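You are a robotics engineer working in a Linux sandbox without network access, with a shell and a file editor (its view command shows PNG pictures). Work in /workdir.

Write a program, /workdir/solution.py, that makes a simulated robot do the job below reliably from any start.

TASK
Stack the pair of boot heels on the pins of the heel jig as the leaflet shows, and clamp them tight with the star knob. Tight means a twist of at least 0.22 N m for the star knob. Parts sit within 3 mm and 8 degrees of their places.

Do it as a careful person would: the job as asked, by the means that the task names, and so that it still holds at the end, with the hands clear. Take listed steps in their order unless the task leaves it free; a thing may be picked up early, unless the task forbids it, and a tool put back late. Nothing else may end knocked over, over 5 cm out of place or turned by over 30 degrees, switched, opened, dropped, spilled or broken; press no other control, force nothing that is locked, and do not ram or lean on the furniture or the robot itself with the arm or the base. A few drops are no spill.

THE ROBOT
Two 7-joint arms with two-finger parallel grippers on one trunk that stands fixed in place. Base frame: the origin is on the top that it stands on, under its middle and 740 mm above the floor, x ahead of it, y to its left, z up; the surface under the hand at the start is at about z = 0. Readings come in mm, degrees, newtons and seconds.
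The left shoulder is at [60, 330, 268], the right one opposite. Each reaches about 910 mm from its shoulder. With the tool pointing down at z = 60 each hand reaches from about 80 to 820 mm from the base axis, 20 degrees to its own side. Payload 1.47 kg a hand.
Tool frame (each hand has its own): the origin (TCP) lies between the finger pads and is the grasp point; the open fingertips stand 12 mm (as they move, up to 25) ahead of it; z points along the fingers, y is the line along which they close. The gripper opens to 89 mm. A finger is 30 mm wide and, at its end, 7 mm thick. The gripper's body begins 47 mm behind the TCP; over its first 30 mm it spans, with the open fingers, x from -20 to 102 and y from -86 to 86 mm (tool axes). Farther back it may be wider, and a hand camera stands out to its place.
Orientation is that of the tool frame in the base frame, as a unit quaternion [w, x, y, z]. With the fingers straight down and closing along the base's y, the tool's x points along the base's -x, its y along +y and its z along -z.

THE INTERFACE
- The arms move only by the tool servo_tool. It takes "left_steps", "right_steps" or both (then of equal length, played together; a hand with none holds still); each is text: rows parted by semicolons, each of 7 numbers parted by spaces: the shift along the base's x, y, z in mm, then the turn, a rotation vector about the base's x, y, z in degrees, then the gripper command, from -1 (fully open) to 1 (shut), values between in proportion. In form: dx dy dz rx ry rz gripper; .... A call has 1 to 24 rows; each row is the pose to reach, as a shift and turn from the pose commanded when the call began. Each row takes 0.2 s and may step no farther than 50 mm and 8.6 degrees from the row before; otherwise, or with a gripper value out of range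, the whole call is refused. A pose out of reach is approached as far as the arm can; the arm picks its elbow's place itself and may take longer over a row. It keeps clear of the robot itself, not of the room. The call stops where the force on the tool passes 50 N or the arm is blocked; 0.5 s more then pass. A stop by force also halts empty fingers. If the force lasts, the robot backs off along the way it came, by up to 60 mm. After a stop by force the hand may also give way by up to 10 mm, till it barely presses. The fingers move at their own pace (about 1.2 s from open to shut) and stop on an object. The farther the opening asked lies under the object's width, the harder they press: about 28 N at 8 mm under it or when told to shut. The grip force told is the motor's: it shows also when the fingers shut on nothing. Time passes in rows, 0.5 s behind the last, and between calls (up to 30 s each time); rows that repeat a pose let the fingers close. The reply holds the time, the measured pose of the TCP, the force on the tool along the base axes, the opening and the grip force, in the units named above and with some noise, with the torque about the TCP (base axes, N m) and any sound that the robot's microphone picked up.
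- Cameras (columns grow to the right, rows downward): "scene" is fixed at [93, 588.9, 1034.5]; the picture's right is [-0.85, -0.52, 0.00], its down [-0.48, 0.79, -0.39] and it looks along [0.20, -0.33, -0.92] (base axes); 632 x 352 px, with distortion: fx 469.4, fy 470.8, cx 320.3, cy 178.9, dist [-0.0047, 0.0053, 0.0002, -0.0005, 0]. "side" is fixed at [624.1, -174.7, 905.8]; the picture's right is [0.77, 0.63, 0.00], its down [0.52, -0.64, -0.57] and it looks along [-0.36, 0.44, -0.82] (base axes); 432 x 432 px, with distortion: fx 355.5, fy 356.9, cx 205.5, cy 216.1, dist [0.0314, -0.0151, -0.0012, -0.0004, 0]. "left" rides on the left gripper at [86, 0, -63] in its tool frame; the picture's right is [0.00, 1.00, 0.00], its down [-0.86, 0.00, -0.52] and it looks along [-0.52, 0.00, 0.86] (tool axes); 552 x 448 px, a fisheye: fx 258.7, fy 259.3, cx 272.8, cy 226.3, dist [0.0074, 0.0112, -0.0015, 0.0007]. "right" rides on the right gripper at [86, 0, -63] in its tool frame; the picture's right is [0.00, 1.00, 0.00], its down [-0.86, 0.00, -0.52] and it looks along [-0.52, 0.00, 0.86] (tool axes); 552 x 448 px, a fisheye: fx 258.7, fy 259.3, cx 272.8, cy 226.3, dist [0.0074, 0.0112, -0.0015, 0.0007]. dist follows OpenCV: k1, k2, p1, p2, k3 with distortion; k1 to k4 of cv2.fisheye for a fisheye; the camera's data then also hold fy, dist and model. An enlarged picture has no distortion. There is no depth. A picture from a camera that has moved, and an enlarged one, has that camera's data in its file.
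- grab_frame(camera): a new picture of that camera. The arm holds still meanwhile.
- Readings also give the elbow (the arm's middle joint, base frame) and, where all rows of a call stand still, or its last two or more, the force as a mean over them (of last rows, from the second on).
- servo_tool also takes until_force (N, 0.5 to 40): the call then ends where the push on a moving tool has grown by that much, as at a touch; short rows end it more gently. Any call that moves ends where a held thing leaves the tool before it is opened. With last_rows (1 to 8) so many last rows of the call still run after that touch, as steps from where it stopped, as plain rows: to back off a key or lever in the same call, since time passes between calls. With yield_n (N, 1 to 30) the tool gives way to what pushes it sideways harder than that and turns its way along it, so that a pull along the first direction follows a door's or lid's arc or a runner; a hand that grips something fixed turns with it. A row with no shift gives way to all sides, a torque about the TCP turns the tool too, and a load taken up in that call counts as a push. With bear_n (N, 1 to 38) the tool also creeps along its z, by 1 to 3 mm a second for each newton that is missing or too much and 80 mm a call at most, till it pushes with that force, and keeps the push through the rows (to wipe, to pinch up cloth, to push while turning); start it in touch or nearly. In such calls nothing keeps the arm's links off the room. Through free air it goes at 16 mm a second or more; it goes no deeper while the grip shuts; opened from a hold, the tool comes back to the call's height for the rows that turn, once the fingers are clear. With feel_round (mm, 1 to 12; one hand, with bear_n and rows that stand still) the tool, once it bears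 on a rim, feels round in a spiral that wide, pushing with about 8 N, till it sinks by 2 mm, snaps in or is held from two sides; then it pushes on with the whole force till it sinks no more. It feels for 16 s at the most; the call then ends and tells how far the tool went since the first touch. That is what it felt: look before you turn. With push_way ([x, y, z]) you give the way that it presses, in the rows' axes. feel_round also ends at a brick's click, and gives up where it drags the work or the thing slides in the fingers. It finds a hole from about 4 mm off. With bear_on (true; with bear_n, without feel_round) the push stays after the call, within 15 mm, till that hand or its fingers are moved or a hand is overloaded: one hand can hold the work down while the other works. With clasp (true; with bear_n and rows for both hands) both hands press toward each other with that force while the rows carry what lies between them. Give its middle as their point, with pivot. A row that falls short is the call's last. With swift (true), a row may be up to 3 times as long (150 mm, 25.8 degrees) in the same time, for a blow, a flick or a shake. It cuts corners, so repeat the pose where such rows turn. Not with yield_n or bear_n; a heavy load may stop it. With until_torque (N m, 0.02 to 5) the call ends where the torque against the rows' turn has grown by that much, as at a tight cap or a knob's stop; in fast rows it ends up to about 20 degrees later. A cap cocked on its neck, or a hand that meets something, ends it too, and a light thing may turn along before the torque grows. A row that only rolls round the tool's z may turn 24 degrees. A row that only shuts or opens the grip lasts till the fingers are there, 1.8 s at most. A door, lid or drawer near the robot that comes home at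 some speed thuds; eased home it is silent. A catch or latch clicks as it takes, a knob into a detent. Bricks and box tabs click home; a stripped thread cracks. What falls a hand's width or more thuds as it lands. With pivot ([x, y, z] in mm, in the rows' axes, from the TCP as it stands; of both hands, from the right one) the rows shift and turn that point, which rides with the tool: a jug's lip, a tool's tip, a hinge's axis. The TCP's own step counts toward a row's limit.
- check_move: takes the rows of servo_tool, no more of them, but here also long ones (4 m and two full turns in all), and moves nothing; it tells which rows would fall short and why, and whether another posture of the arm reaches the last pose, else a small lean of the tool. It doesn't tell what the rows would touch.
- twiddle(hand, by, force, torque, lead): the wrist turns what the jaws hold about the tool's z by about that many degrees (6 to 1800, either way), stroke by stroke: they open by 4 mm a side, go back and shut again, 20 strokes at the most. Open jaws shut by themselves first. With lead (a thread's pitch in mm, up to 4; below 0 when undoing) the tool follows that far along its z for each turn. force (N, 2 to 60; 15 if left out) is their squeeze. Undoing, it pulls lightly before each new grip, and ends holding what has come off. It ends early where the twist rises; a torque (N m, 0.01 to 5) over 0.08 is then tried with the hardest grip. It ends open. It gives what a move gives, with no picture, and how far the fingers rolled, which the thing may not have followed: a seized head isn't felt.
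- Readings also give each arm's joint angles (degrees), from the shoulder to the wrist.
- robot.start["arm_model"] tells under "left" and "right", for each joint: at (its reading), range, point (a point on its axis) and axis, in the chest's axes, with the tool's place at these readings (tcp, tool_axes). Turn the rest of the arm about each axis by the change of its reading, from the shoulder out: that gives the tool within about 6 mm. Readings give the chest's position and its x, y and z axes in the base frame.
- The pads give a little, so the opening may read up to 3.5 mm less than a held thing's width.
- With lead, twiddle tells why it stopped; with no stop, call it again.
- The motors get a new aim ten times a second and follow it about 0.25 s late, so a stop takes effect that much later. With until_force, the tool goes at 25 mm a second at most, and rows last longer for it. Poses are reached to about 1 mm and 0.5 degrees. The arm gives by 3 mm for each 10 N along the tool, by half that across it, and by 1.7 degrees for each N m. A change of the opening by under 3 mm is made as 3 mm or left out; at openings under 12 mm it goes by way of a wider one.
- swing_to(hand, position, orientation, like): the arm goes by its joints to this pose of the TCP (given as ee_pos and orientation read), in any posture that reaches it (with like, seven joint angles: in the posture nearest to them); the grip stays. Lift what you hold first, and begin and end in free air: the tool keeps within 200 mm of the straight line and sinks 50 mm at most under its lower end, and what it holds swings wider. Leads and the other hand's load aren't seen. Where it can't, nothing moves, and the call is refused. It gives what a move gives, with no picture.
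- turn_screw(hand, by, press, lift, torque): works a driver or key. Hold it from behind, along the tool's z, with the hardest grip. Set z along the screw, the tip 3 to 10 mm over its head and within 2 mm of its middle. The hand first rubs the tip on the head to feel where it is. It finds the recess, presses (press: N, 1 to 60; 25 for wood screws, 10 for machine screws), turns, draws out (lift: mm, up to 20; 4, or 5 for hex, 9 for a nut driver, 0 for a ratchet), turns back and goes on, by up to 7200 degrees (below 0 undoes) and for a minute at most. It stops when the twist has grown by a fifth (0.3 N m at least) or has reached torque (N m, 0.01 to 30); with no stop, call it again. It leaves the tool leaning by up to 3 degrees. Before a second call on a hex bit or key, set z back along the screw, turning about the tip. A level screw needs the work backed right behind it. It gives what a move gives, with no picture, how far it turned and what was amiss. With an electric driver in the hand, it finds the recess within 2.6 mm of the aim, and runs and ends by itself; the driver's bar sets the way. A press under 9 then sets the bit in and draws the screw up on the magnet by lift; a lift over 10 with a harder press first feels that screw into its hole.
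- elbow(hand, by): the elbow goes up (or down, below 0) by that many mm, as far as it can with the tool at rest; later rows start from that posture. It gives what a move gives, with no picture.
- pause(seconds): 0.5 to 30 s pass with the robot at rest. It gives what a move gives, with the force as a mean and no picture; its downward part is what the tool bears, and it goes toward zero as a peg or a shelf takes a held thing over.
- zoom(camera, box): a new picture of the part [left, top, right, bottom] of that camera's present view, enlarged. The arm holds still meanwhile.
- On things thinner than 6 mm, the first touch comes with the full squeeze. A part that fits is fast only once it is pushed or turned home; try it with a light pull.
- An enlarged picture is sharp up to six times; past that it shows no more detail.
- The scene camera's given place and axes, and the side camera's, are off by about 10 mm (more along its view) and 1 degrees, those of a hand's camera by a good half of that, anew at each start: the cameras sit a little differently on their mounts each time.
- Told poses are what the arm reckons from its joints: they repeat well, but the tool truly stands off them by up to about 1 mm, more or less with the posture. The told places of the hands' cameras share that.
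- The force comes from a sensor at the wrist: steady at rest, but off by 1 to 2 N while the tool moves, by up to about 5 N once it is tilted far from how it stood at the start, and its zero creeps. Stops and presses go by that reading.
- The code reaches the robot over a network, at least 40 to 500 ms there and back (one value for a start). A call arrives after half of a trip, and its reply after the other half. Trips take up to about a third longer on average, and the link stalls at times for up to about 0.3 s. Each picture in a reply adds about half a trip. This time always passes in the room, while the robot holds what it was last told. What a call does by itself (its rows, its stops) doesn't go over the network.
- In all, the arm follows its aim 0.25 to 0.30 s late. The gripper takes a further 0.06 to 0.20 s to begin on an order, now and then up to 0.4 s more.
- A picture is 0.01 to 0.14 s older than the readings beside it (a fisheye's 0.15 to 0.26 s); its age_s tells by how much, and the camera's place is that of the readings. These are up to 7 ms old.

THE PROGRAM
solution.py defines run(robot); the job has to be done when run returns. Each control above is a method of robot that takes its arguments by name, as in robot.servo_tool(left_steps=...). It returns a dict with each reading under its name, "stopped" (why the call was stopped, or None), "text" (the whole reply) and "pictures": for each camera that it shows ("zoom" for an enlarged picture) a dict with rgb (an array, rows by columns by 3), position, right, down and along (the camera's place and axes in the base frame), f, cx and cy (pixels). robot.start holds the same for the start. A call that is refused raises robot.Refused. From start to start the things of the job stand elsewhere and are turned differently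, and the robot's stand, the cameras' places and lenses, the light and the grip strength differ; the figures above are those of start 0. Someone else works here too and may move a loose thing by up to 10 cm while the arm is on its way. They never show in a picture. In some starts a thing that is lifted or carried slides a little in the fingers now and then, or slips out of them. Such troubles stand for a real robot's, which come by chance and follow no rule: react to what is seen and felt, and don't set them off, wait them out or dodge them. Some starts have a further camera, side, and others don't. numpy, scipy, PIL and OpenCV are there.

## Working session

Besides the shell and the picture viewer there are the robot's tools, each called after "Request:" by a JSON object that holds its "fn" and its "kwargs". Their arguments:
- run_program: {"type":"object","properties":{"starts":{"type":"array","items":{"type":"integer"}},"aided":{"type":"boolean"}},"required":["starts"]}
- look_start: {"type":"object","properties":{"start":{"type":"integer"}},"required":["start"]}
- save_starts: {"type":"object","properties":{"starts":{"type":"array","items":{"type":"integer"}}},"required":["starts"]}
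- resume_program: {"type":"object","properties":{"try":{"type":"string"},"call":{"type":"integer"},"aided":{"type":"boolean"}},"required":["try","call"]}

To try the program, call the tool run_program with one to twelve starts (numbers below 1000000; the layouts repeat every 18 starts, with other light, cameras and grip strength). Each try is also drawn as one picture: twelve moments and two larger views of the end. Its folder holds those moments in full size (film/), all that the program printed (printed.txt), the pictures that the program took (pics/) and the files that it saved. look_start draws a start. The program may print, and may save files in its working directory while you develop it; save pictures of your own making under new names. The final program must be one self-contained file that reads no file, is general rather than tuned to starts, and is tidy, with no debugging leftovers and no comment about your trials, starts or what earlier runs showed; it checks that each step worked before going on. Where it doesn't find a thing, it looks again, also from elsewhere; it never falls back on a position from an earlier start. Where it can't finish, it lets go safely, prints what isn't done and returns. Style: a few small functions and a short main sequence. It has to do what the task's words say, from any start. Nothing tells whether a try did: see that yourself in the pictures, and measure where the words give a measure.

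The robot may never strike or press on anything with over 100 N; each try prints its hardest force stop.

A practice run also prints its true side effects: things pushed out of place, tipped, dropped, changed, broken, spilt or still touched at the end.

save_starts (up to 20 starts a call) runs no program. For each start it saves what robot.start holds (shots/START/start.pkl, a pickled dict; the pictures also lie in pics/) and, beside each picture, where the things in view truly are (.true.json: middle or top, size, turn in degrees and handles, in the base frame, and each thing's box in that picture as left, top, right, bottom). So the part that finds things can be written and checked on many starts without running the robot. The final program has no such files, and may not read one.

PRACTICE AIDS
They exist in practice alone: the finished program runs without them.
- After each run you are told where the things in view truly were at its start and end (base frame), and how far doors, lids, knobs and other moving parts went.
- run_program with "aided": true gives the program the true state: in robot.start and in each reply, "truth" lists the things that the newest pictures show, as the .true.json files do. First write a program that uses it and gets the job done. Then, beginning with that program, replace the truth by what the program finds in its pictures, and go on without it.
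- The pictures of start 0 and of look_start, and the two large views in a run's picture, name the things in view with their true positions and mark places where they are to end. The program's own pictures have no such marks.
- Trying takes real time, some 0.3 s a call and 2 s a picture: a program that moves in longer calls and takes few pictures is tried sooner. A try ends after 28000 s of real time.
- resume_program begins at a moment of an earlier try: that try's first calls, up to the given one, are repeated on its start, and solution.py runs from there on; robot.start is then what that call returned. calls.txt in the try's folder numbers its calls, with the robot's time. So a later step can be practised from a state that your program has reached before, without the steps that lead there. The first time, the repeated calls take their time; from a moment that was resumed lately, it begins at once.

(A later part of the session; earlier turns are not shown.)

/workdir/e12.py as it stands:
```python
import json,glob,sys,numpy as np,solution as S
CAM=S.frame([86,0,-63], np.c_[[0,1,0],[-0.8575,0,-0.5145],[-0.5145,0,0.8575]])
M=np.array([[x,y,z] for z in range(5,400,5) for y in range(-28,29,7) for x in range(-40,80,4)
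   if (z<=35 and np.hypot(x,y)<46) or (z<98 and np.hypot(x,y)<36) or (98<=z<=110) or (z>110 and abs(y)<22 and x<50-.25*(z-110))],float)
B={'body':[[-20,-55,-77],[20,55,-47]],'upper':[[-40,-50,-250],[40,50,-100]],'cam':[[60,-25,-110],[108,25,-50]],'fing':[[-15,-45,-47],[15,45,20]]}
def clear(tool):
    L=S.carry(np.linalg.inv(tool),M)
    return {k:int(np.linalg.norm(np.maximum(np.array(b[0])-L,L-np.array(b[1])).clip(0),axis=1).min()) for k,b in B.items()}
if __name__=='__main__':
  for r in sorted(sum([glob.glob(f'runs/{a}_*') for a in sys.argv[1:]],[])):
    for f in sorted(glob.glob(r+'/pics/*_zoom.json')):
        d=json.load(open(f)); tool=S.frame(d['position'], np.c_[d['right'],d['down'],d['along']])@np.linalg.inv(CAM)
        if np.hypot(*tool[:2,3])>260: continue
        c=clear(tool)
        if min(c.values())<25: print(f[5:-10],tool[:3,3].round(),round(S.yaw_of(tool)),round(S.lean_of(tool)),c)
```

Request:
{"fn": "run_program", "kwargs": {"starts": [197,198,199,200,201,202,203,204,205,206,207,208]}}

```text
start 197: the program ran to its end; ended at 727 s after 403 calls; force stops 0; side effects: none; picture: runs/077_start197/film.png
truly, at the start (base frame, mm): rubber top piece middle [290.0, 264.0, 25.0], turned -82.0 degrees; rubber top piece middle [262.0, -305.0, 25.0], turned -78.0 degrees; dark leather lift middle [217.0, 156.0, 24.0], turned -76.0 degrees; dark leather lift middle [248.0, -214.0, 24.0], turned -81.0 degrees; pale leather lift middle [199.0, 246.0, 24.0], turned -79.0 degrees; pale leather lift middle [353.0, -291.0, 24.0], turned -81.0 degrees; fibre seat lift middle [306.0, 173.0, 24.0], turned -79.0 degrees; fibre seat lift middle [339.0, -200.0, 24.0], turned -84.0 degrees; press plate middle [438.0, 4.0, 18.0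], turned -110.0 degrees; brass spacer middle [140.0, -84.0, 5.0], turned 8.0 degrees; star knob middle [465.0, -134.0, 14.0], turned 45.0 degrees; heel leaflet middle [626.0, -29.0, 133.0], turned -91.0 degrees; wooden block middle [438.0, 4.0, 7.0], turned -110.0 degrees; lift board middle [252.0, 210.0, 11.0], turned -79.0 degrees
truly, at the end (base frame, mm): rubber top piece middle [319.0, 33.0, 16.0], turned -90.0 degrees; rubber top piece middle [319.0, -53.0, 15.0], turned -90.0 degrees; dark leather lift middle [319.0, 33.0, 22.0], turned -90.0 degrees; dark leather lift middle [319.0, -53.0, 22.0], turned -90.0 degrees; pale leather lift middle [318.0, 33.0, 28.0], turned -90.0 degrees; pale leather lift middle [318.0, -53.0, 28.0], turned -90.0 degrees; fibre seat lift middle [318.0, 33.0, 34.0], turned -90.0 degrees; fibre seat lift middle [318.0, -53.0, 34.0], turned -91.0 degrees; press plate middle [318.0, -11.0, 41.0], turned -91.0 degrees; brass spacer middle [318.0, -10.0, 50.0], turned -11.0 degrees; star knob middle [318.0, -10.0, 68.0], turned -128.0 degrees
Looking again: the brass spacer is not where it was seen.
Both heels are stacked and clamped tight.

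start 198: the program ran to its end; ended at 708 s after 414 calls; force stops 0; side effects: none; picture: runs/077_start198/film.png
truly, at the start (base frame, mm): rubber top piece middle [264.0, 489.0, 25.0], turned -75.0 degrees; rubber top piece middle [166.0, -65.0, 25.0], turned -96.0 degrees; dark leather lift middle [206.0, 372.0, 24.0], turned -69.0 degrees; dark leather lift middle [181.0, 26.0, 24.0], turned -99.0 degrees; pale leather lift middle [176.0, 460.0, 24.0], turned -72.0 degrees; pale leather lift middle [257.0, -80.0, 24.0], turned -99.0 degrees; fibre seat lift middle [292.0, 401.0, 24.0], turned -72.0 degrees; fibre seat lift middle [271.0, 11.0, 24.0], turned -102.0 degrees; press plate middle [428.0, 125.0, 18.0], turned -120.0 degrees; brass spacer middle [487.0, -88.0, 5.0], turned 70.0 degrees; star knob middle [423.0, 280.0, 14.0], turned -68.0 degrees; wooden block middle [428.0, 125.0, 7.0], turned -120.0 degrees; heel leaflet middle [621.0, 245.0, 133.0], turned -91.0 degrees; die spring middle [421.0, -202.0, 31.0], turned 90.0 degrees; nylon collar middle [365.0, -202.0, 14.0], turned 90.0 degrees; hook punch middle [315.0, -202.0, 31.0], turned 90.0 degrees
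truly, at the end (base frame, mm): rubber top piece middle [318.0, 233.0, 16.0], turned -89.0 degrees; rubber top piece middle [319.0, 147.0, 15.0], turned -90.0 degrees; dark leather lift middle [319.0, 233.0, 22.0], turned -89.0 degrees; dark leather lift middle [319.0, 147.0, 22.0], turned -90.0 degrees; pale leather lift middle [318.0, 233.0, 28.0], turned -89.0 degrees; pale leather lift middle [319.0, 147.0, 28.0], turned -89.0 degrees; fibre seat lift middle [318.0, 233.0, 34.0], turned -89.0 degrees; fibre seat lift middle [318.0, 147.0, 34.0], turned -89.0 degrees; press plate middle [318.0, 191.0, 41.0], turned -90.0 degrees; brass spacer middle [318.0, 189.0, 50.0], turned -45.0 degrees; star knob middle [318.0, 190.0, 68.0], turned 174.0 degrees
Both heels are stacked and clamped tight.

start 199: the program ran to its end; ended at 756 s after 408 calls; force stops 0; side effects: none; picture: runs/077_start199/film.png
truly, at the start (base frame, mm): rubber top piece middle [272.0, 580.0, 25.0], turned -105.0 degrees; rubber top piece middle [251.0, 19.0, 25.0], turned -79.0 degrees; dark leather lift middle [162.0, 509.0, 24.0], turned -99.0 degrees; dark leather lift middle [238.0, 110.0, 24.0], turned -82.0 degrees; pale leather lift middle [181.0, 599.0, 24.0], turned -102.0 degrees; pale leather lift middle [342.0, 32.0, 24.0], turned -82.0 degrees; fibre seat lift middle [252.0, 490.0, 24.0], turned -102.0 degrees; fibre seat lift middle [328.0, 123.0, 24.0], turned -85.0 degrees; press plate middle [394.0, 430.0, 18.0], turned -69.0 degrees; brass spacer middle [224.0, 394.0, 5.0], turned 86.0 degrees; star knob middle [547.0, 51.0, 14.0], turned 177.0 degrees; die spring middle [421.0, -102.0, 31.0], turned 90.0 degrees; hook punch middle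 [315.0, -102.0, 31.0], turned 90.0 degrees; lift board middle [289.0, 71.0, 11.0], turned -82.0 degrees; nylon collar middle [365.0, -102.0, 14.0], turned 90.0 degrees; eyelet punch middle [315.0, -146.0, 31.0], turned 90.0 degrees
truly, at the end (base frame, mm): rubber top piece middle [319.0, 333.0, 16.0], turned -90.0 degrees; rubber top piece middle [319.0, 247.0, 15.0], turned -90.0 degrees; dark leather lift middle [319.0, 332.0, 22.0], turned -90.0 degrees; dark leather lift middle [319.0, 247.0, 22.0], turned -90.0 degrees; pale leather lift middle [318.0, 333.0, 28.0], turned -90.0 degrees; pale leather lift middle [318.0, 247.0, 28.0], turned -90.0 degrees; fibre seat lift middle [318.0, 333.0, 34.0], turned -89.0 degrees; fibre seat lift middle [318.0, 247.0, 34.0], turned -91.0 degrees; press plate middle [319.0, 290.0, 41.0], turned -90.0 degrees; brass spacer middle [318.0, 290.0, 50.0], turned 70.0 degrees; star knob middle [318.0, 290.0, 68.0], turned -8.0 degrees
Both heels are stacked and clamped tight.

start 200: the program ran to its end; ended at 669 s after 382 calls; force stops 0; side effects: none; picture: runs/077_start200/film.png
truly, at the start (base frame, mm): rubber top piece middle [263.0, 203.0, 25.0], turned -102.0 degrees; rubber top piece middle [260.0, -331.0, 25.0], turned -82.0 degrees; dark leather lift middle [157.0, 127.0, 24.0], turned -96.0 degrees; dark leather lift middle [252.0, -239.0, 24.0], turned -85.0 degrees; pale leather lift middle [171.0, 218.0, 24.0], turned -99.0 degrees; pale leather lift middle [351.0, -322.0, 24.0], turned -85.0 degrees; fibre seat lift middle [248.0, 113.0, 24.0], turned -99.0 degrees; fibre seat lift middle [343.0, -231.0, 24.0], turned -88.0 degrees; press plate middle [381.0,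 13.0, 18.0], turned -68.0 degrees; brass spacer middle [116.0, -107.0, 5.0], turned -159.0 degrees; star knob middle [136.0, -26.0, 14.0], turned -125.0 degrees; heel leaflet middle [574.0, -60.0, 133.0], turned -88.0 degrees; lift board middle [209.0, 165.0, 11.0], turned -99.0 degrees; lift board middle [301.0, -281.0, 11.0], turned -85.0 degrees
truly, at the end (base frame, mm): rubber top piece middle [269.0, -17.0, 16.0], turned -90.0 degrees; rubber top piece middle [269.0, -103.0, 15.0], turned -90.0 degrees; dark leather lift middle [269.0, -17.0, 22.0], turned -90.0 degrees; dark leather lift middle [269.0, -103.0, 22.0], turned -90.0 degrees; pale leather lift middle [268.0, -17.0, 28.0], turned -90.0 degrees; pale leather lift middle [268.0, -103.0, 28.0], turned -90.0 degrees; fibre seat lift middle [268.0, -17.0, 34.0], turned -90.0 degrees; fibre seat lift middle [268.0, -103.0, 34.0], turned -90.0 degrees; press plate middle [268.0, -60.0, 41.0], turned -91.0 degrees; brass spacer middle [268.0, -60.0, 50.0], turned -175.0 degrees; star knob middle [268.0, -60.0, 68.0], turned -127.0 degrees
Both heels are stacked and clamped tight.

start 201: the program ran to its end; ended at 816 s after 443 calls; force stops 0; side effects: none; picture: runs/077_start201/film.png
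truly, at the start (base frame, mm): rubber top piece middle [340.0, 322.0, 25.0], turned -71.0 degrees; rubber top piece middle [196.0, -300.0, 25.0], turned -89.0 degrees; dark leather lift middle [289.0, 203.0, 24.0], turned -65.0 degrees; dark leather lift middle [200.0, -208.0, 24.0], turned -92.0 degrees; pale leather lift middle [254.0, 288.0, 24.0], turned -68.0 degrees; pale leather lift middle [288.0, -304.0, 24.0], turned -92.0 degrees; fibre seat lift middle [374.0, 236.0, 24.0], turned -68.0 degrees; fibre seat lift middle [291.0, -212.0, 24.0], turned -95.0 degrees; press plate middle [421.0, 41.0, 18.0], turned -86.0 degrees; brass spacer middle [434.0, -108.0, 5.0], turned 105.0 degrees; star knob middle [386.0, -171.0, 14.0], turned 179.0 degrees; heel leaflet middle [581.0, 39.0, 133.0], turned -88.0 degrees; wooden block middle [421.0, 41.0, 7.0], turned -86.0 degrees; lift board middle [314.0, 262.0, 11.0], turned -68.0 degrees; lift board middle [243.0, -256.0, 11.0], turned -92.0 degrees
truly, at the end (base frame, mm): rubber top piece middle [319.0, 33.0, 16.0], turned -90.0 degrees; rubber top piece middle [319.0, -53.0, 15.0], turned -90.0 degrees; dark leather lift middle [319.0, 33.0, 22.0], turned -90.0 degrees; dark leather lift middle [318.0, -53.0, 22.0], turned -90.0 degrees; pale leather lift middle [318.0, 33.0, 28.0], turned -90.0 degrees; pale leather lift middle [318.0, -53.0, 28.0], turned -90.0 degrees; fibre seat lift middle [318.0, 33.0, 34.0], turned -89.0 degrees; fibre seat lift middle [318.0, -53.0, 34.0], turned -90.0 degrees; press plate middle [318.0, -11.0, 41.0], turned -91.0 degrees; brass spacer middle [318.0, -10.0, 50.0], turned 15.0 degrees; star knob middle [318.0, -10.0, 68.0], turned 174.0 degrees
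Looking again: the brass spacer is not where it was seen.
Both heels are stacked and clamped tight.

start 202: the program ran to its end; ended at 775 s after 389 calls; force stops 0; side effects: none; picture: runs/077_start202/film.png
truly, at the start (base frame, mm): rubber top piece middle [326.0, 260.0, 25.0], turned -101.0 degrees; rubber top piece middle [256.0, -321.0, 25.0], turned -96.0 degrees; dark leather lift middle [221.0, 182.0, 24.0], turned -95.0 degrees; dark leather lift middle [269.0, -230.0, 24.0], turned -99.0 degrees; pale leather lift middle [234.0, 273.0, 24.0], turned -98.0 degrees; pale leather lift middle [346.0, -335.0, 24.0], turned -99.0 degrees; fibre seat lift middle [312.0, 169.0, 24.0], turned -98.0 degrees; fibre seat lift middle [360.0, -244.0, 24.0], turned -102.0 degrees; press plate middle [387.0, -35.0, 18.0], turned -88.0 degrees; brass spacer middle [164.0, -178.0, 5.0], turned -57.0 degrees; star knob middle [117.0, 58.0, 14.0], turned 27.0 degrees; lift board middle [273.0, 221.0, 11.0], turned -98.0 degrees; heel leaflet middle [549.0, -103.0, 133.0], turned -90.0 degrees; wooden block middle [387.0, -35.0, 7.0], turned -88.0 degrees
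truly, at the end (base frame, mm): rubber top piece middle [269.0, -17.0, 16.0], turned -90.0 degrees; rubber top piece middle [269.0, -103.0, 15.0], turned -90.0 degrees; dark leather lift middle [269.0, -17.0, 22.0], turned -90.0 degrees; dark leather lift middle [269.0, -103.0, 22.0], turned -90.0 degrees; pale leather lift middle [268.0, -17.0, 28.0], turned -90.0 degrees; pale leather lift middle [269.0, -103.0, 28.0], turned -90.0 degrees; fibre seat lift middle [268.0, -17.0, 34.0], turned -90.0 degrees; fibre seat lift middle [268.0, -103.0, 34.0], turned -90.0 degrees; press plate middle [268.0, -60.0, 41.0], turned -90.0 degrees; brass spacer middle [269.0, -60.0, 50.0], turned -62.0 degrees; star knob middle [268.0, -60.0, 68.0], turned -9.0 degrees
Both heels are stacked and clamped tight.

start 203: the program ran to its end; ended at 760 s after 426 calls; force stops 0; side effects: none; picture: runs/077_start203/film.png
truly, at the start (base frame, mm): rubber top piece middle [303.0, 350.0, 25.0], turned -90.0 degrees; rubber top piece middle [173.0, -207.0, 25.0], turned -82.0 degrees; dark leather lift middle [217.0, 252.0, 24.0], turned -84.0 degrees; dark leather lift middle [164.0, -116.0, 24.0], turned -85.0 degrees; pale leather lift middle [211.0, 344.0, 24.0], turned -87.0 degrees; pale leather lift middle [264.0, -200.0, 24.0], turned -85.0 degrees; fibre seat lift middle [308.0, 258.0, 24.0], turned -87.0 degrees; fibre seat lift middle [256.0, -108.0, 24.0], turned -88.0 degrees; press plate middle [427.0, 119.0, 18.0], turned -112.0 degrees; brass spacer middle [507.0, -156.0, 5.0], turned -145.0 degrees; star knob middle [357.0, -55.0, 14.0], turned 123.0 degrees; wooden block middle [427.0, 119.0, 7.0], turned -112.0 degrees; heel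 leaflet middle [619.0, 105.0, 133.0], turned -91.0 degrees; lift board middle [259.0, 301.0, 11.0], turned -87.0 degrees
truly, at the end (base frame, mm): rubber top piece middle [319.0, 133.0, 16.0], turned -90.0 degrees; rubber top piece middle [319.0, 47.0, 15.0], turned -90.0 degrees; dark leather lift middle [319.0, 133.0, 22.0], turned -90.0 degrees; dark leather lift middle [319.0, 47.0, 22.0], turned -90.0 degrees; pale leather lift middle [319.0, 133.0, 28.0], turned -91.0 degrees; pale leather lift middle [318.0, 47.0, 28.0], turned -90.0 degrees; fibre seat lift middle [318.0, 133.0, 34.0], turned -90.0 degrees; fibre seat lift middle [318.0, 47.0, 34.0], turned -90.0 degrees; press plate middle [318.0, 90.0, 41.0], turned -90.0 degrees; brass spacer middle [318.0, 89.0, 50.0], turned 91.0 degrees; star knob middle [318.0, 90.0, 68.0], turned 23.0 degrees
Both heels are stacked and clamped tight.

start 204: the program ran to its end; ended at 667 s after 392 calls; force stops 0; side effects: none; picture: runs/077_start204/film.png
truly, at the start (base frame, mm): rubber top piece middle [241.0, 232.0, 25.0], turned -89.0 degrees; rubber top piece middle [191.0, -315.0, 25.0], turned -102.0 degrees; dark leather lift middle [156.0, 134.0, 24.0], turned -83.0 degrees; dark leather lift middle [214.0, -226.0, 24.0], turned -105.0 degrees; pale leather lift middle [149.0, 226.0, 24.0], turned -86.0 degrees; pale leather lift middle [280.0, -338.0, 24.0], turned -105.0 degrees; fibre seat lift middle [247.0, 141.0, 24.0], turned -86.0 degrees; fibre seat lift middle [303.0, -249.0, 24.0], turned -108.0 degrees; press plate middle [370.0, 2.0, 18.0], turned -64.0 degrees; brass spacer middle [418.0, -119.0, 5.0], turned -42.0 degrees; star knob middle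 [407.0, -199.0, 14.0], turned 15.0 degrees; heel leaflet middle [569.0, -96.0, 133.0], turned -91.0 degrees; wooden block middle [370.0, 2.0, 7.0], turned -64.0 degrees; lift board middle [198.0, 183.0, 11.0], turned -86.0 degrees; lift board middle [247.0, -282.0, 11.0], turned -105.0 degrees
truly, at the end (base frame, mm): rubber top piece middle [269.0, -17.0, 16.0], turned -90.0 degrees; rubber top piece middle [269.0, -103.0, 15.0], turned -90.0 degrees; dark leather lift middle [269.0, -17.0, 22.0], turned -90.0 degrees; dark leather lift middle [269.0, -103.0, 22.0], turned -90.0 degrees; pale leather lift middle [269.0, -17.0, 28.0], turned -90.0 degrees; pale leather lift middle [269.0, -103.0, 28.0], turned -90.0 degrees; fibre seat lift middle [268.0, -17.0, 34.0], turned -90.0 degrees; fibre seat lift middle [268.0, -103.0, 34.0], turned -90.0 degrees; press plate middle [267.0, -60.0, 41.0], turned -90.0 degrees; brass spacer middle [268.0, -60.0, 50.0], turned -166.0 degrees; star knob middle [268.0, -60.0, 68.0], turned -131.0 degrees
Both heels are stacked and clamped tight.

start 205: the program ran to its end; ended at 739 s after 413 calls; force stops 0; side effects: none; picture: runs/077_start205/film.png
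truly, at the start (base frame, mm): rubber top piece middle [274.0, 412.0, 25.0], turned -80.0 degrees; rubber top piece middle [351.0, -187.0, 25.0], turned -63.0 degrees; dark leather lift middle [205.0, 301.0, 24.0], turned -74.0 degrees; dark leather lift middle [313.0, -104.0, 24.0], turned -66.0 degrees; pale leather lift middle [184.0, 391.0, 24.0], turned -77.0 degrees; pale leather lift middle [434.0, -150.0, 24.0], turned -66.0 degrees; fibre seat lift middle [294.0, 322.0, 24.0], turned -77.0 degrees; fibre seat lift middle [396.0, -66.0, 24.0], turned -69.0 degrees; press plate middle [430.0, 147.0, 18.0], turned -81.0 degrees; brass spacer middle [187.0, -22.0, 5.0], turned 9.0 degrees; star knob middle [443.0, 312.0, 14.0], turned -156.0 degrees; heel leaflet middle [616.0, 104.0, 133.0], turned -92.0 degrees; lift board middle [239.0, 356.0, 11.0], turned -77.0 degrees; lift board middle [373.0, -127.0, 11.0], turned -66.0 degrees
truly, at the end (base frame, mm): rubber top piece middle [319.0, 133.0, 16.0], turned -90.0 degrees; rubber top piece middle [319.0, 47.0, 15.0], turned -90.0 degrees; dark leather lift middle [319.0, 133.0, 22.0], turned -90.0 degrees; dark leather lift middle [319.0, 47.0, 22.0], turned -91.0 degrees; pale leather lift middle [318.0, 133.0, 28.0], turned -90.0 degrees; pale leather lift middle [318.0, 47.0, 28.0], turned -91.0 degrees; fibre seat lift middle [318.0, 133.0, 34.0], turned -91.0 degrees; fibre seat lift middle [318.0, 47.0, 34.0], turned -90.0 degrees; press plate middle [318.0, 90.0, 41.0], turned -90.0 degrees; brass spacer middle [318.0, 90.0, 50.0], turned -12.0 degrees; star knob middle [318.0, 90.0, 68.0], turned 175.0 degrees
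Both heels are stacked and clamped tight.

start 206: the program ran to its end; ended at 740 s after 377 calls; force stops 0; side effects: none; picture: runs/077_start206/film.png
truly, at the start (base frame, mm): rubber top piece middle [307.0, 219.0, 25.0], turned -95.0 degrees; rubber top piece middle [227.0, -329.0, 25.0], turned -87.0 degrees; dark leather lift middle [212.0, 131.0, 24.0], turned -89.0 degrees; dark leather lift middle [226.0, -237.0, 24.0], turned -90.0 degrees; pale leather lift middle [215.0, 222.0, 24.0], turned -92.0 degrees; pale leather lift middle [319.0, -329.0, 24.0], turned -90.0 degrees; fibre seat lift middle [303.0, 127.0, 24.0], turned -92.0 degrees; fibre seat lift middle [318.0, -237.0, 24.0], turned -93.0 degrees; press plate middle [406.0, -27.0, 18.0], turned -93.0 degrees; brass spacer middle [401.0, -263.0, 5.0], turned 143.0 degrees; star knob middle [142.0, 11.0, 14.0], turned 29.0 degrees; heel leaflet middle [582.0, -60.0, 133.0], turned -90.0 degrees; wooden block middle [406.0, -27.0, 7.0], turned -93.0 degrees; lift board middle [259.0, 175.0, 11.0], turned -92.0 degrees; lift board middle [272.0, -283.0, 11.0], turned -90.0 degrees
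truly, at the end (base frame, mm): rubber top piece middle [269.0, -17.0, 16.0], turned -90.0 degrees; rubber top piece middle [269.0, -103.0, 15.0], turned -90.0 degrees; dark leather lift middle [269.0, -17.0, 22.0], turned -90.0 degrees; dark leather lift middle [269.0, -103.0, 22.0], turned -91.0 degrees; pale leather lift middle [268.0, -17.0, 28.0], turned -90.0 degrees; pale leather lift middle [268.0, -103.0, 28.0], turned -90.0 degrees; fibre seat lift middle [268.0, -17.0, 34.0], turned -90.0 degrees; fibre seat lift middle [268.0, -103.0, 34.0], turned -90.0 degrees; press plate middle [268.0, -60.0, 41.0], turned -90.0 degrees; brass spacer middle [268.0, -60.0, 50.0], turned 49.0 degrees; star knob middle [268.0, -60.0, 68.0], turned -14.0 degrees
Both heels are stacked and clamped tight.

start 207: the program ran to its end; ended at 804 s after 404 calls; force stops 0; side effects: none; picture: runs/077_start207/film.png
truly, at the start (base frame, mm): rubber top piece middle [411.0, 314.0, 25.0], turned -93.0 degrees; rubber top piece middle [232.0, -262.0, 25.0], turned -98.0 degrees; dark leather lift middle [319.0, 222.0, 24.0], turned -87.0 degrees; dark leather lift middle [250.0, -171.0, 24.0], turned -101.0 degrees; pale leather lift middle [319.0, 314.0, 24.0], turned -90.0 degrees; pale leather lift middle [322.0, -279.0, 24.0], turned -101.0 degrees; fibre seat lift middle [410.0, 222.0, 24.0], turned -90.0 degrees; fibre seat lift middle [339.0, -189.0, 24.0], turned -104.0 degrees; press plate middle [416.0, 82.0, 18.0], turned -85.0 degrees; brass spacer middle [90.0, 181.0, 5.0], turned 82.0 degrees; star knob middle [455.0, -52.0, 14.0], turned 68.0 degrees; heel leaflet middle [612.0, -63.0, 133.0], turned -93.0 degrees; wooden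 block middle [416.0, 82.0, 7.0], turned -85.0 degrees; lift board middle [364.0, 268.0, 11.0], turned -90.0 degrees; lift board middle [285.0, -225.0, 11.0], turned -101.0 degrees
truly, at the end (base frame, mm): rubber top piece middle [319.0, 33.0, 16.0], turned -90.0 degrees; rubber top piece middle [319.0, -53.0, 15.0], turned -90.0 degrees; dark leather lift middle [319.0, 33.0, 22.0], turned -90.0 degrees; dark leather lift middle [319.0, -53.0, 22.0], turned -90.0 degrees; pale leather lift middle [318.0, 33.0, 28.0], turned -90.0 degrees; pale leather lift middle [319.0, -53.0, 28.0], turned -90.0 degrees; fibre seat lift middle [318.0, 33.0, 34.0], turned -89.0 degrees; fibre seat lift middle [318.0, -53.0, 34.0], turned -90.0 degrees; press plate middle [317.0, -11.0, 41.0], turned -90.0 degrees; brass spacer middle [319.0, -10.0, 50.0], turned -177.0 degrees; star knob middle [318.0, -10.0, 68.0], turned -132.0 degrees
Both heels are stacked and clamped tight.

start 208: the program ran to its end; ended at 730 s after 402 calls; force stops 0; side effects: none; picture: runs/077_start208/film.png
truly, at the start (base frame, mm): rubber top piece middle [312.0, 330.0, 25.0], turned -68.0 degrees; rubber top piece middle [350.0, -296.0, 25.0], turned -74.0 degrees; dark leather lift middle [268.0, 208.0, 24.0], turned -62.0 degrees; dark leather lift middle [329.0, -206.0, 24.0], turned -77.0 degrees; pale leather lift middle [229.0, 291.0, 24.0], turned -65.0 degrees; pale leather lift middle [439.0, -275.0, 24.0], turned -77.0 degrees; fibre seat lift middle [351.0, 247.0, 24.0], turned -65.0 degrees; fibre seat lift middle [418.0, -185.0, 24.0], turned -80.0 degrees; press plate middle [436.0, 33.0, 18.0], turned -92.0 degrees; brass spacer middle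 [496.0, -56.0, 5.0], turned 159.0 degrees; star knob middle [91.0, -201.0, 14.0], turned -58.0 degrees; lift board middle [290.0, 269.0, 11.0], turned -65.0 degrees; heel leaflet middle [626.0, -20.0, 133.0], turned -90.0 degrees
truly, at the end (base frame, mm): rubber top piece middle [319.0, 33.0, 16.0], turned -90.0 degrees; rubber top piece middle [319.0, -53.0, 15.0], turned -90.0 degrees; dark leather lift middle [319.0, 33.0, 22.0], turned -90.0 degrees; dark leather lift middle [319.0, -53.0, 22.0], turned -90.0 degrees; pale leather lift middle [318.0, 33.0, 28.0], turned -90.0 degrees; pale leather lift middle [319.0, -53.0, 28.0], turned -90.0 degrees; fibre seat lift middle [318.0, 33.0, 34.0], turned -90.0 degrees; fibre seat lift middle [318.0, -53.0, 34.0], turned -90.0 degrees; press plate middle [318.0, -11.0, 41.0], turned -90.0 degrees; brass spacer middle [318.0, -10.0, 50.0], turned 38.0 degrees; star knob middle [318.0, -10.0, 68.0], turned -129.0 degrees
Both heels are stacked and clamped tight.
```

Request:
{"fn": "run_program", "kwargs": {"starts": [209,210,211,212,213,214]}}

```text
start 209: the program ran to its end; ended at 803 s after 423 calls; force stops 0; side effects: none; picture: runs/078_start209/film.png
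truly, at the start (base frame, mm): rubber top piece middle [460.0, 394.0, 25.0], turned -99.0 degrees; rubber top piece middle [163.0, -102.0, 25.0], turned -116.0 degrees; dark leather lift middle [359.0, 311.0, 24.0], turned -93.0 degrees; dark leather lift middle [208.0, -22.0, 24.0], turned -119.0 degrees; pale leather lift middle [368.0, 403.0, 24.0], turned -96.0 degrees; pale leather lift middle [243.0, -147.0, 24.0], turned -119.0 degrees; fibre seat lift middle [450.0, 302.0, 24.0], turned -96.0 degrees; fibre seat lift middle [288.0, -67.0, 24.0], turned -122.0 degrees; press plate middle [437.0, 154.0, 18.0], turned -96.0 degrees; brass spacer middle [126.0, 201.0, 5.0], turned -66.0 degrees; star knob middle [466.0, -26.0, 14.0], turned -96.0 degrees; lift board middle [409.0, 353.0, 11.0], turned -96.0 degrees; wooden block middle [437.0, 154.0, 7.0], turned -96.0 degrees; heel leaflet middle [632.0, 90.0, 133.0], turned -90.0 degrees; lift board middle [225.0, -84.0, 11.0], turned -119.0 degrees; die spring middle [421.0, -302.0, 31.0], turned 90.0 degrees
truly, at the end (base frame, mm): rubber top piece middle [319.0, 133.0, 16.0], turned -90.0 degrees; rubber top piece middle [319.0, 47.0, 15.0], turned -90.0 degrees; dark leather lift middle [319.0, 133.0, 22.0], turned -89.0 degrees; dark leather lift middle [319.0, 47.0, 22.0], turned -90.0 degrees; pale leather lift middle [318.0, 133.0, 28.0], turned -90.0 degrees; pale leather lift middle [318.0, 47.0, 28.0], turned -90.0 degrees; fibre seat lift middle [318.0, 133.0, 34.0], turned -90.0 degrees; fibre seat lift middle [318.0, 47.0, 34.0], turned -90.0 degrees; press plate middle [318.0, 90.0, 41.0], turned -90.0 degrees; brass spacer middle [317.0, 90.0, 50.0], turned 45.0 degrees; star knob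 middle [318.0, 90.0, 68.0], turned 109.0 degrees
Both heels are stacked and clamped tight.

start 210: the program ran to its end; ended at 781 s after 388 calls; force stops 0; side effects: none; picture: runs/078_start210/film.png
truly, at the start (base frame, mm): rubber top piece middle [367.0, 276.0, 25.0], turned -90.0 degrees; rubber top piece middle [258.0, -274.0, 25.0], turned -92.0 degrees; dark leather lift middle [280.0, 179.0, 24.0], turned -84.0 degrees; dark leather lift middle [265.0, -182.0, 24.0], turned -95.0 degrees; pale leather lift middle [275.0, 270.0, 24.0], turned -87.0 degrees; pale leather lift middle [349.0, -281.0, 24.0], turned -95.0 degrees; fibre seat lift middle [372.0, 184.0, 24.0], turned -87.0 degrees; fibre seat lift middle [357.0, -190.0, 24.0], turned -98.0 degrees; press plate middle [421.0, 26.0, 18.0], turned -86.0 degrees; brass spacer middle [535.0, -247.0, 5.0], turned -167.0 degrees; star knob middle [475.0, -322.0, 14.0], turned -144.0 degrees; heel leaflet middle [596.0, 37.0, 133.0], turned -93.0 degrees; wooden block middle [421.0, 26.0, 7.0], turned -86.0 degrees; lift board middle [323.0, 227.0, 11.0], turned -87.0 degrees; lift board middle [307.0, -232.0, 11.0], turned -95.0 degrees
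truly, at the end (base frame, mm): rubber top piece middle [319.0, 33.0, 16.0], turned -90.0 degrees; rubber top piece middle [319.0, -53.0, 15.0], turned -89.0 degrees; dark leather lift middle [319.0, 33.0, 22.0], turned -90.0 degrees; dark leather lift middle [319.0, -53.0, 22.0], turned -89.0 degrees; pale leather lift middle [318.0, 33.0, 28.0], turned -90.0 degrees; pale leather lift middle [318.0, -53.0, 28.0], turned -90.0 degrees; fibre seat lift middle [318.0, 33.0, 34.0], turned -90.0 degrees; fibre seat lift middle [318.0, -53.0, 34.0], turned -90.0 degrees; press plate middle [318.0, -10.0, 41.0], turned -90.0 degrees; brass spacer middle [318.0, -10.0, 50.0], turned 103.0 degrees; star knob middle [318.0, -10.0, 68.0], turned 52.0 degrees
Both heels are stacked and clamped tight.

start 211: the program ran to its end; ended at 716 s after 402 calls; force stops 0; side effects: none; picture: runs/078_start211/film.png
truly, at the start (base frame, mm): rubber top piece middle [313.0, 333.0, 25.0], turned -91.0 degrees; rubber top piece middle [220.0, -257.0, 25.0], turned -84.0 degrees; dark leather lift middle [224.0, 238.0, 24.0], turned -85.0 degrees; dark leather lift middle [215.0, -166.0, 24.0], turned -87.0 degrees; pale leather lift middle [221.0, 330.0, 24.0], turned -88.0 degrees; pale leather lift middle [312.0, -253.0, 24.0], turned -87.0 degrees; fibre seat lift middle [316.0, 241.0, 24.0], turned -88.0 degrees; fibre seat lift middle [307.0, -161.0, 24.0], turned -90.0 degrees; press plate middle [373.0, 78.0, 18.0], turned -95.0 degrees; brass spacer middle [194.0, -64.0, 5.0], turned 50.0 degrees; star knob middle [384.0, -48.0, 14.0], turned -56.0 degrees; lift board middle [268.0, 286.0, 11.0], turned -88.0 degrees; heel leaflet middle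 [575.0, 8.0, 133.0], turned -87.0 degrees; wooden block middle [373.0, 78.0, 7.0], turned -95.0 degrees
truly, at the end (base frame, mm): rubber top piece middle [269.0, 83.0, 16.0], turned -90.0 degrees; rubber top piece middle [269.0, -3.0, 15.0], turned -90.0 degrees; dark leather lift middle [269.0, 83.0, 22.0], turned -90.0 degrees; dark leather lift middle [269.0, -3.0, 22.0], turned -90.0 degrees; pale leather lift middle [268.0, 83.0, 28.0], turned -90.0 degrees; pale leather lift middle [268.0, -3.0, 28.0], turned -90.0 degrees; fibre seat lift middle [268.0, 83.0, 34.0], turned -90.0 degrees; fibre seat lift middle [268.0, -3.0, 34.0], turned -90.0 degrees; press plate middle [269.0, 40.0, 41.0], turned -90.0 degrees; brass spacer middle [268.0, 40.0, 50.0], turned 100.0 degrees; star knob middle [268.0, 40.0, 68.0], turned 172.0 degrees
Both heels are stacked and clamped tight.

start 212: the program ran to its end; ended at 687 s after 388 calls; force stops 0; side effects: none; picture: runs/078_start212/film.png
truly, at the start (base frame, mm): rubber top piece middle [207.0, 210.0, 25.0], turned -79.0 degrees; rubber top piece middle [249.0, -340.0, 25.0], turned -88.0 degrees; dark leather lift middle [140.0, 98.0, 24.0], turned -73.0 degrees; dark leather lift middle [251.0, -248.0, 24.0], turned -91.0 degrees; pale leather lift middle [118.0, 187.0, 24.0], turned -76.0 degrees; pale leather lift middle [340.0, -342.0, 24.0], turned -91.0 degrees; fibre seat lift middle [229.0, 120.0, 24.0], turned -76.0 degrees; fibre seat lift middle [342.0, -250.0, 24.0], turned -94.0 degrees; press plate middle [367.0, -29.0, 18.0], turned -89.0 degrees; brass spacer middle [92.0, -52.0, 5.0], turned -138.0 degrees; star knob middle [369.0, -148.0, 14.0],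 turned 14.0 degrees; heel leaflet middle [579.0, -90.0, 133.0], turned -88.0 degrees; wooden block middle [367.0, -29.0, 7.0], turned -89.0 degrees; lift board middle [295.0, -295.0, 11.0], turned -91.0 degrees; lift board middle [173.0, 154.0, 11.0], turned -76.0 degrees
truly, at the end (base frame, mm): rubber top piece middle [269.0, -17.0, 16.0], turned -90.0 degrees; rubber top piece middle [269.0, -103.0, 15.0], turned -90.0 degrees; dark leather lift middle [269.0, -17.0, 22.0], turned -90.0 degrees; dark leather lift middle [269.0, -103.0, 22.0], turned -90.0 degrees; pale leather lift middle [269.0, -17.0, 28.0], turned -91.0 degrees; pale leather lift middle [268.0, -103.0, 28.0], turned -90.0 degrees; fibre seat lift middle [268.0, -17.0, 34.0], turned -91.0 degrees; fibre seat lift middle [268.0, -103.0, 34.0], turned -90.0 degrees; press plate middle [268.0, -60.0, 41.0], turned -90.0 degrees; brass spacer middle [268.0, -60.0, 50.0], turned -12.0 degrees; star knob middle [268.0, -60.0, 68.0], turned -68.0 degrees
Both heels are stacked and clamped tight.

start 213: the program ran to its end; ended at 707 s after 403 calls; force stops 0; side effects: none; picture: runs/078_start213/film.png
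truly, at the start (base frame, mm): rubber top piece middle [324.0, 294.0, 25.0], turned -104.0 degrees; rubber top piece middle [291.0, -278.0, 25.0], turned -94.0 degrees; dark leather lift middle [216.0, 221.0, 24.0], turned -98.0 degrees; dark leather lift middle [303.0, -187.0, 24.0], turned -97.0 degrees; pale leather lift middle [234.0, 311.0, 24.0], turned -101.0 degrees; pale leather lift middle [382.0, -290.0, 24.0], turned -97.0 degrees; fibre seat lift middle [306.0, 204.0, 24.0], turned -101.0 degrees; fibre seat lift middle [393.0, -199.0, 24.0], turned -100.0 degrees; press plate middle [446.0, -39.0, 18.0], turned -110.0 degrees; brass spacer middle [420.0, 191.0, 5.0], turned 64.0 degrees; star knob middle [209.0, 46.0, 14.0], turned -140.0 degrees; heel leaflet middle [618.0, 14.0, 133.0], turned -87.0 degrees; wooden block middle [446.0, -39.0, 7.0], turned -110.0 degrees; lift board middle [342.0, -239.0, 11.0], turned -97.0 degrees; lift board middle [270.0, 258.0, 11.0], turned -101.0 degrees
truly, at the end (base frame, mm): rubber top piece middle [319.0, 33.0, 16.0], turned -90.0 degrees; rubber top piece middle [319.0, -53.0, 15.0], turned -90.0 degrees; dark leather lift middle [319.0, 33.0, 22.0], turned -90.0 degrees; dark leather lift middle [319.0, -53.0, 22.0], turned -90.0 degrees; pale leather lift middle [318.0, 33.0, 28.0], turned -90.0 degrees; pale leather lift middle [319.0, -53.0, 28.0], turned -90.0 degrees; fibre seat lift middle [318.0, 33.0, 34.0], turned -89.0 degrees; fibre seat lift middle [318.0, -53.0, 34.0], turned -90.0 degrees; press plate middle [319.0, -10.0, 41.0], turned -90.0 degrees; brass spacer middle [319.0, -10.0, 50.0], turned 65.0 degrees; star knob middle [318.0, -10.0, 68.0], turned -150.0 degrees
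Both heels are stacked and clamped tight.

start 214: the program ran to its end; ended at 689 s after 385 calls; force stops 0; side effects: none; picture: runs/078_start214/film.png
truly, at the start (base frame, mm): rubber top piece middle [313.0, 256.0, 25.0], turned -122.0 degrees; rubber top piece middle [249.0, -305.0, 25.0], turned -77.0 degrees; dark leather lift middle [188.0, 220.0, 24.0], turned -116.0 degrees; dark leather lift middle [233.0, -214.0, 24.0], turned -80.0 degrees; pale leather lift middle [232.0, 300.0, 24.0], turned -119.0 degrees; pale leather lift middle [339.0, -289.0, 24.0], turned -80.0 degrees; fibre seat lift middle [269.0, 176.0, 24.0], turned -119.0 degrees; fibre seat lift middle [323.0, -198.0, 24.0], turned -83.0 degrees; press plate middle [442.0, 108.0, 18.0], turned -96.0 degrees; brass spacer middle [242.0, -103.0, 5.0], turned 71.0 degrees; star knob middle [438.0, -132.0, 14.0], turned 14.0 degrees; lift board middle [250.0, 238.0, 11.0], turned -119.0 degrees; heel leaflet middle [618.0, -29.0, 133.0], turned -93.0 degrees; lift board middle [286.0, -251.0, 11.0], turned -80.0 degrees
truly, at the end (base frame, mm): rubber top piece middle [319.0, 33.0, 16.0], turned -90.0 degrees; rubber top piece middle [319.0, -53.0, 15.0], turned -90.0 degrees; dark leather lift middle [319.0, 33.0, 22.0], turned -90.0 degrees; dark leather lift middle [319.0, -53.0, 22.0], turned -90.0 degrees; pale leather lift middle [319.0, 33.0, 28.0], turned -90.0 degrees; pale leather lift middle [318.0, -53.0, 28.0], turned -90.0 degrees; fibre seat lift middle [318.0, 33.0, 34.0], turned -90.0 degrees; fibre seat lift middle [318.0, -53.0, 34.0], turned -90.0 degrees; press plate middle [318.0, -10.0, 41.0], turned -89.0 degrees; brass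 spacer middle [319.0, -10.0, 50.0], turned 85.0 degrees; star knob middle [318.0, -10.0, 68.0], turned -130.0 degrees
Both heels are stacked and clamped tight.
```

```bash
cd /workdir && cat mis.py; cmp solution.py final_v77.py && echo same; python mis.py m4.png 077_start197 077_start201; python e12.py 077 | tail -20; python e12.py 078 | tail
```

```text
import glob, sys, json, mont
# the enlarged pictures round each renewed survey
out=[]
for r in sys.argv[2:]:
    fs=sorted(glob.glob(f'runs/{r}/pics/*.png'))[4:]
    z=['zoom' in f for f in fs]
    for i in range(12,len(fs)):
        if z[i-1] and not z[i]:
            j=next(k for k in range(i,len(fs)) if z[k])
            sel=fs[i-4:i]+fs[j:j+2]; out+=sel
            for f in sel: print(r,f[-12:-9],json.load(open(f[:-4]+'.json'))['position'])
mont.mont(out,sys.argv[1],6,False,250)
same
077_start197 324 [316.8, 76.3, 159.4]
077_start197 333 [318.2, 74.9, 181.3]
077_start197 338 [198.2, -24.2, 181.0]
077_start197 343 [194.5, -19.1, 107.1]
077_start197 366 [116.2, -63.4, 164.5]
077_start197 371 [124.3, -63.1, 87.6]
077_start201 357 [316.8, 76.5, 158.8]
077_start201 366 [316.8, 76.1, 181.1]
077_start201 373 [347.2, -108.2, 180.6]
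077_start201 377 [347.2, -100.6, 107.1]
077_start201 409 [379.3, 30.8, 172.6]
077_start201 413 [375.7, 27.1, 97.8]
078_start212/pics/352 [ 95. -54. 121.] -60 12 {'body': 48, 'upper': 47, 'cam': 111, 'fing': 13}
```

View /workdir/m4.png

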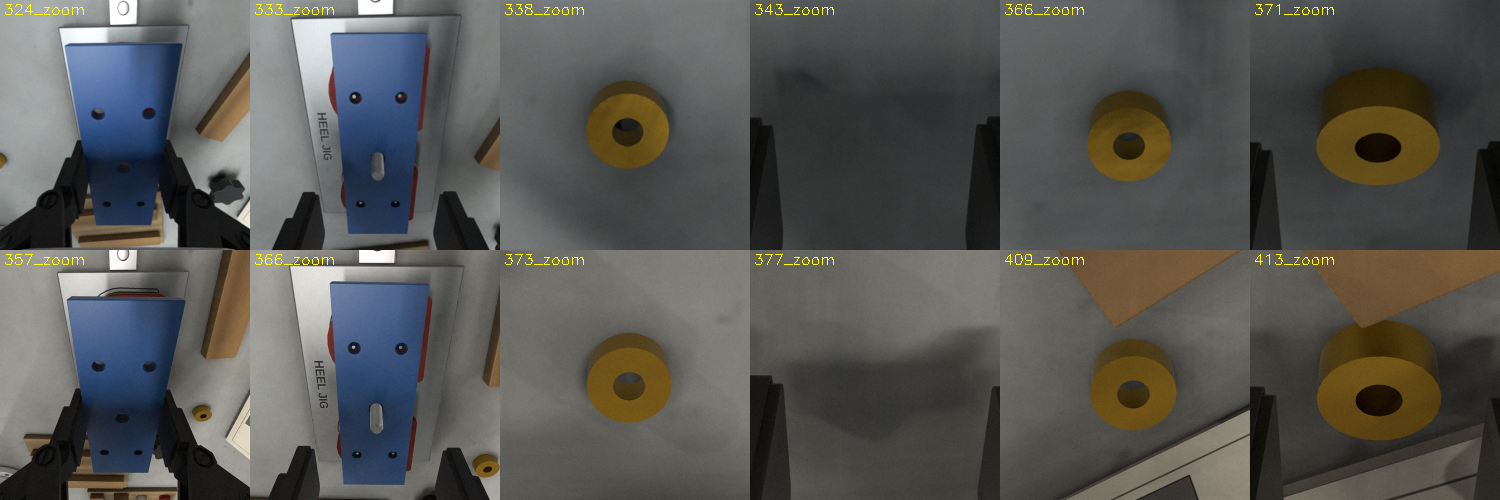

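View /workdir/runs/078_start214/film.png

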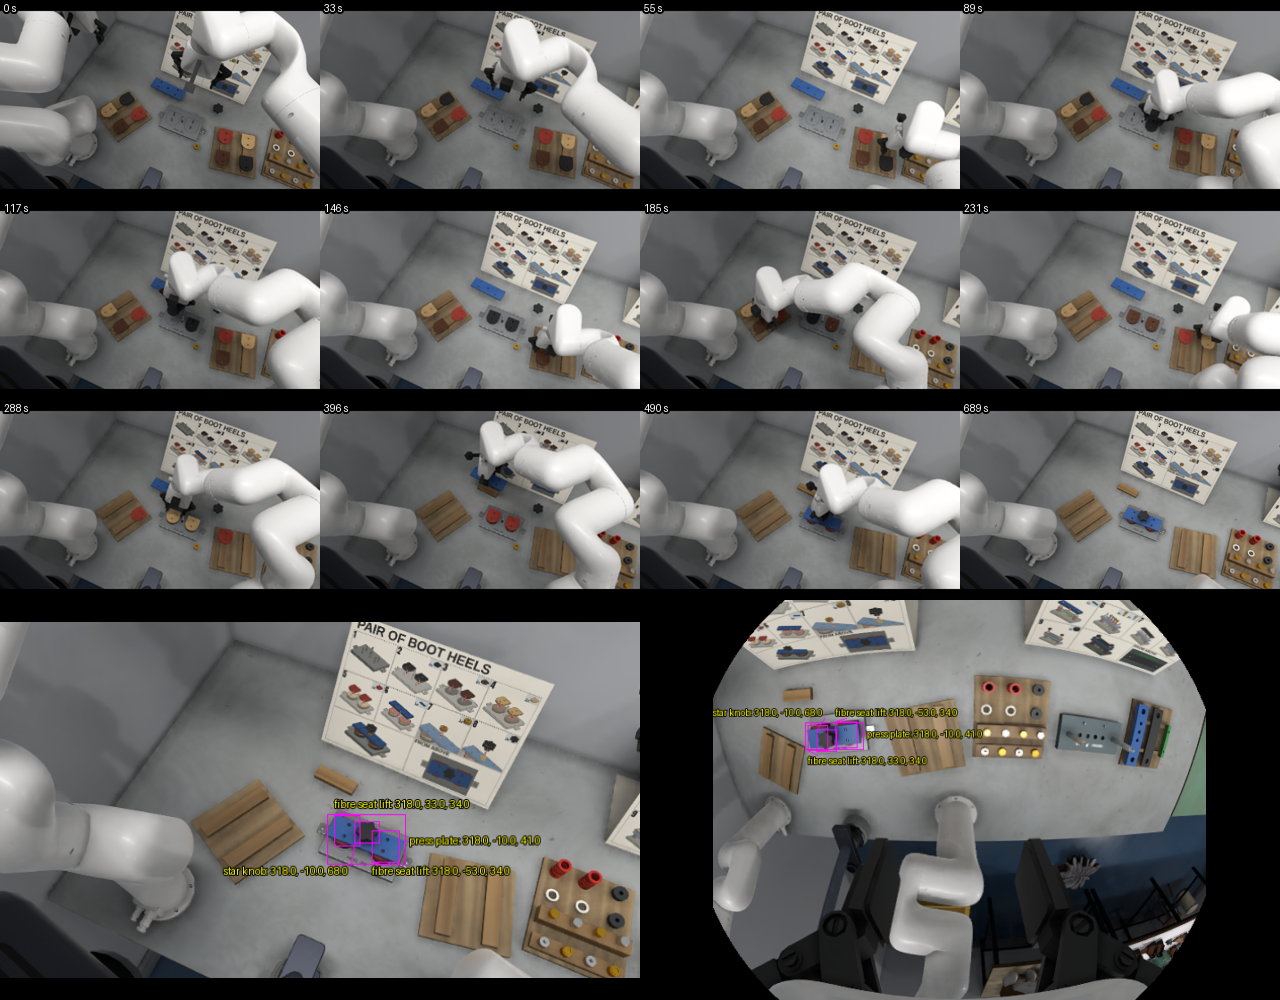

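```bash
cd /workdir && cmp solution.py final_v77.py && echo same; for d in runs/077_* runs/078_*; do echo $d $(tr '\n' ' ' < $d/printed.txt); done
```

```text
same
runs/077_start197 Looking again: the brass spacer is not where it was seen. Both heels are stacked and clamped tight.
runs/077_start198 Both heels are stacked and clamped tight.
runs/077_start199 Both heels are stacked and clamped tight.
runs/077_start200 Both heels are stacked and clamped tight.
runs/077_start201 Looking again: the brass spacer is not where it was seen. Both heels are stacked and clamped tight.
runs/077_start202 Both heels are stacked and clamped tight.
runs/077_start203 Both heels are stacked and clamped tight.
runs/077_start204 Both heels are stacked and clamped tight.
runs/077_start205 Both heels are stacked and clamped tight.
runs/077_start206 Both heels are stacked and clamped tight.
runs/077_start207 Both heels are stacked and clamped tight.
runs/077_start208 Both heels are stacked and clamped tight.
runs/078_start209 Both heels are stacked and clamped tight.
runs/078_start210 Both heels are stacked and clamped tight.
runs/078_start211 Both heels are stacked and clamped tight.
runs/078_start212 Both heels are stacked and clamped tight.
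runs/078_start213 Both heels are stacked and clamped tight.
runs/078_start214 Both heels are stacked and clamped tight.
```

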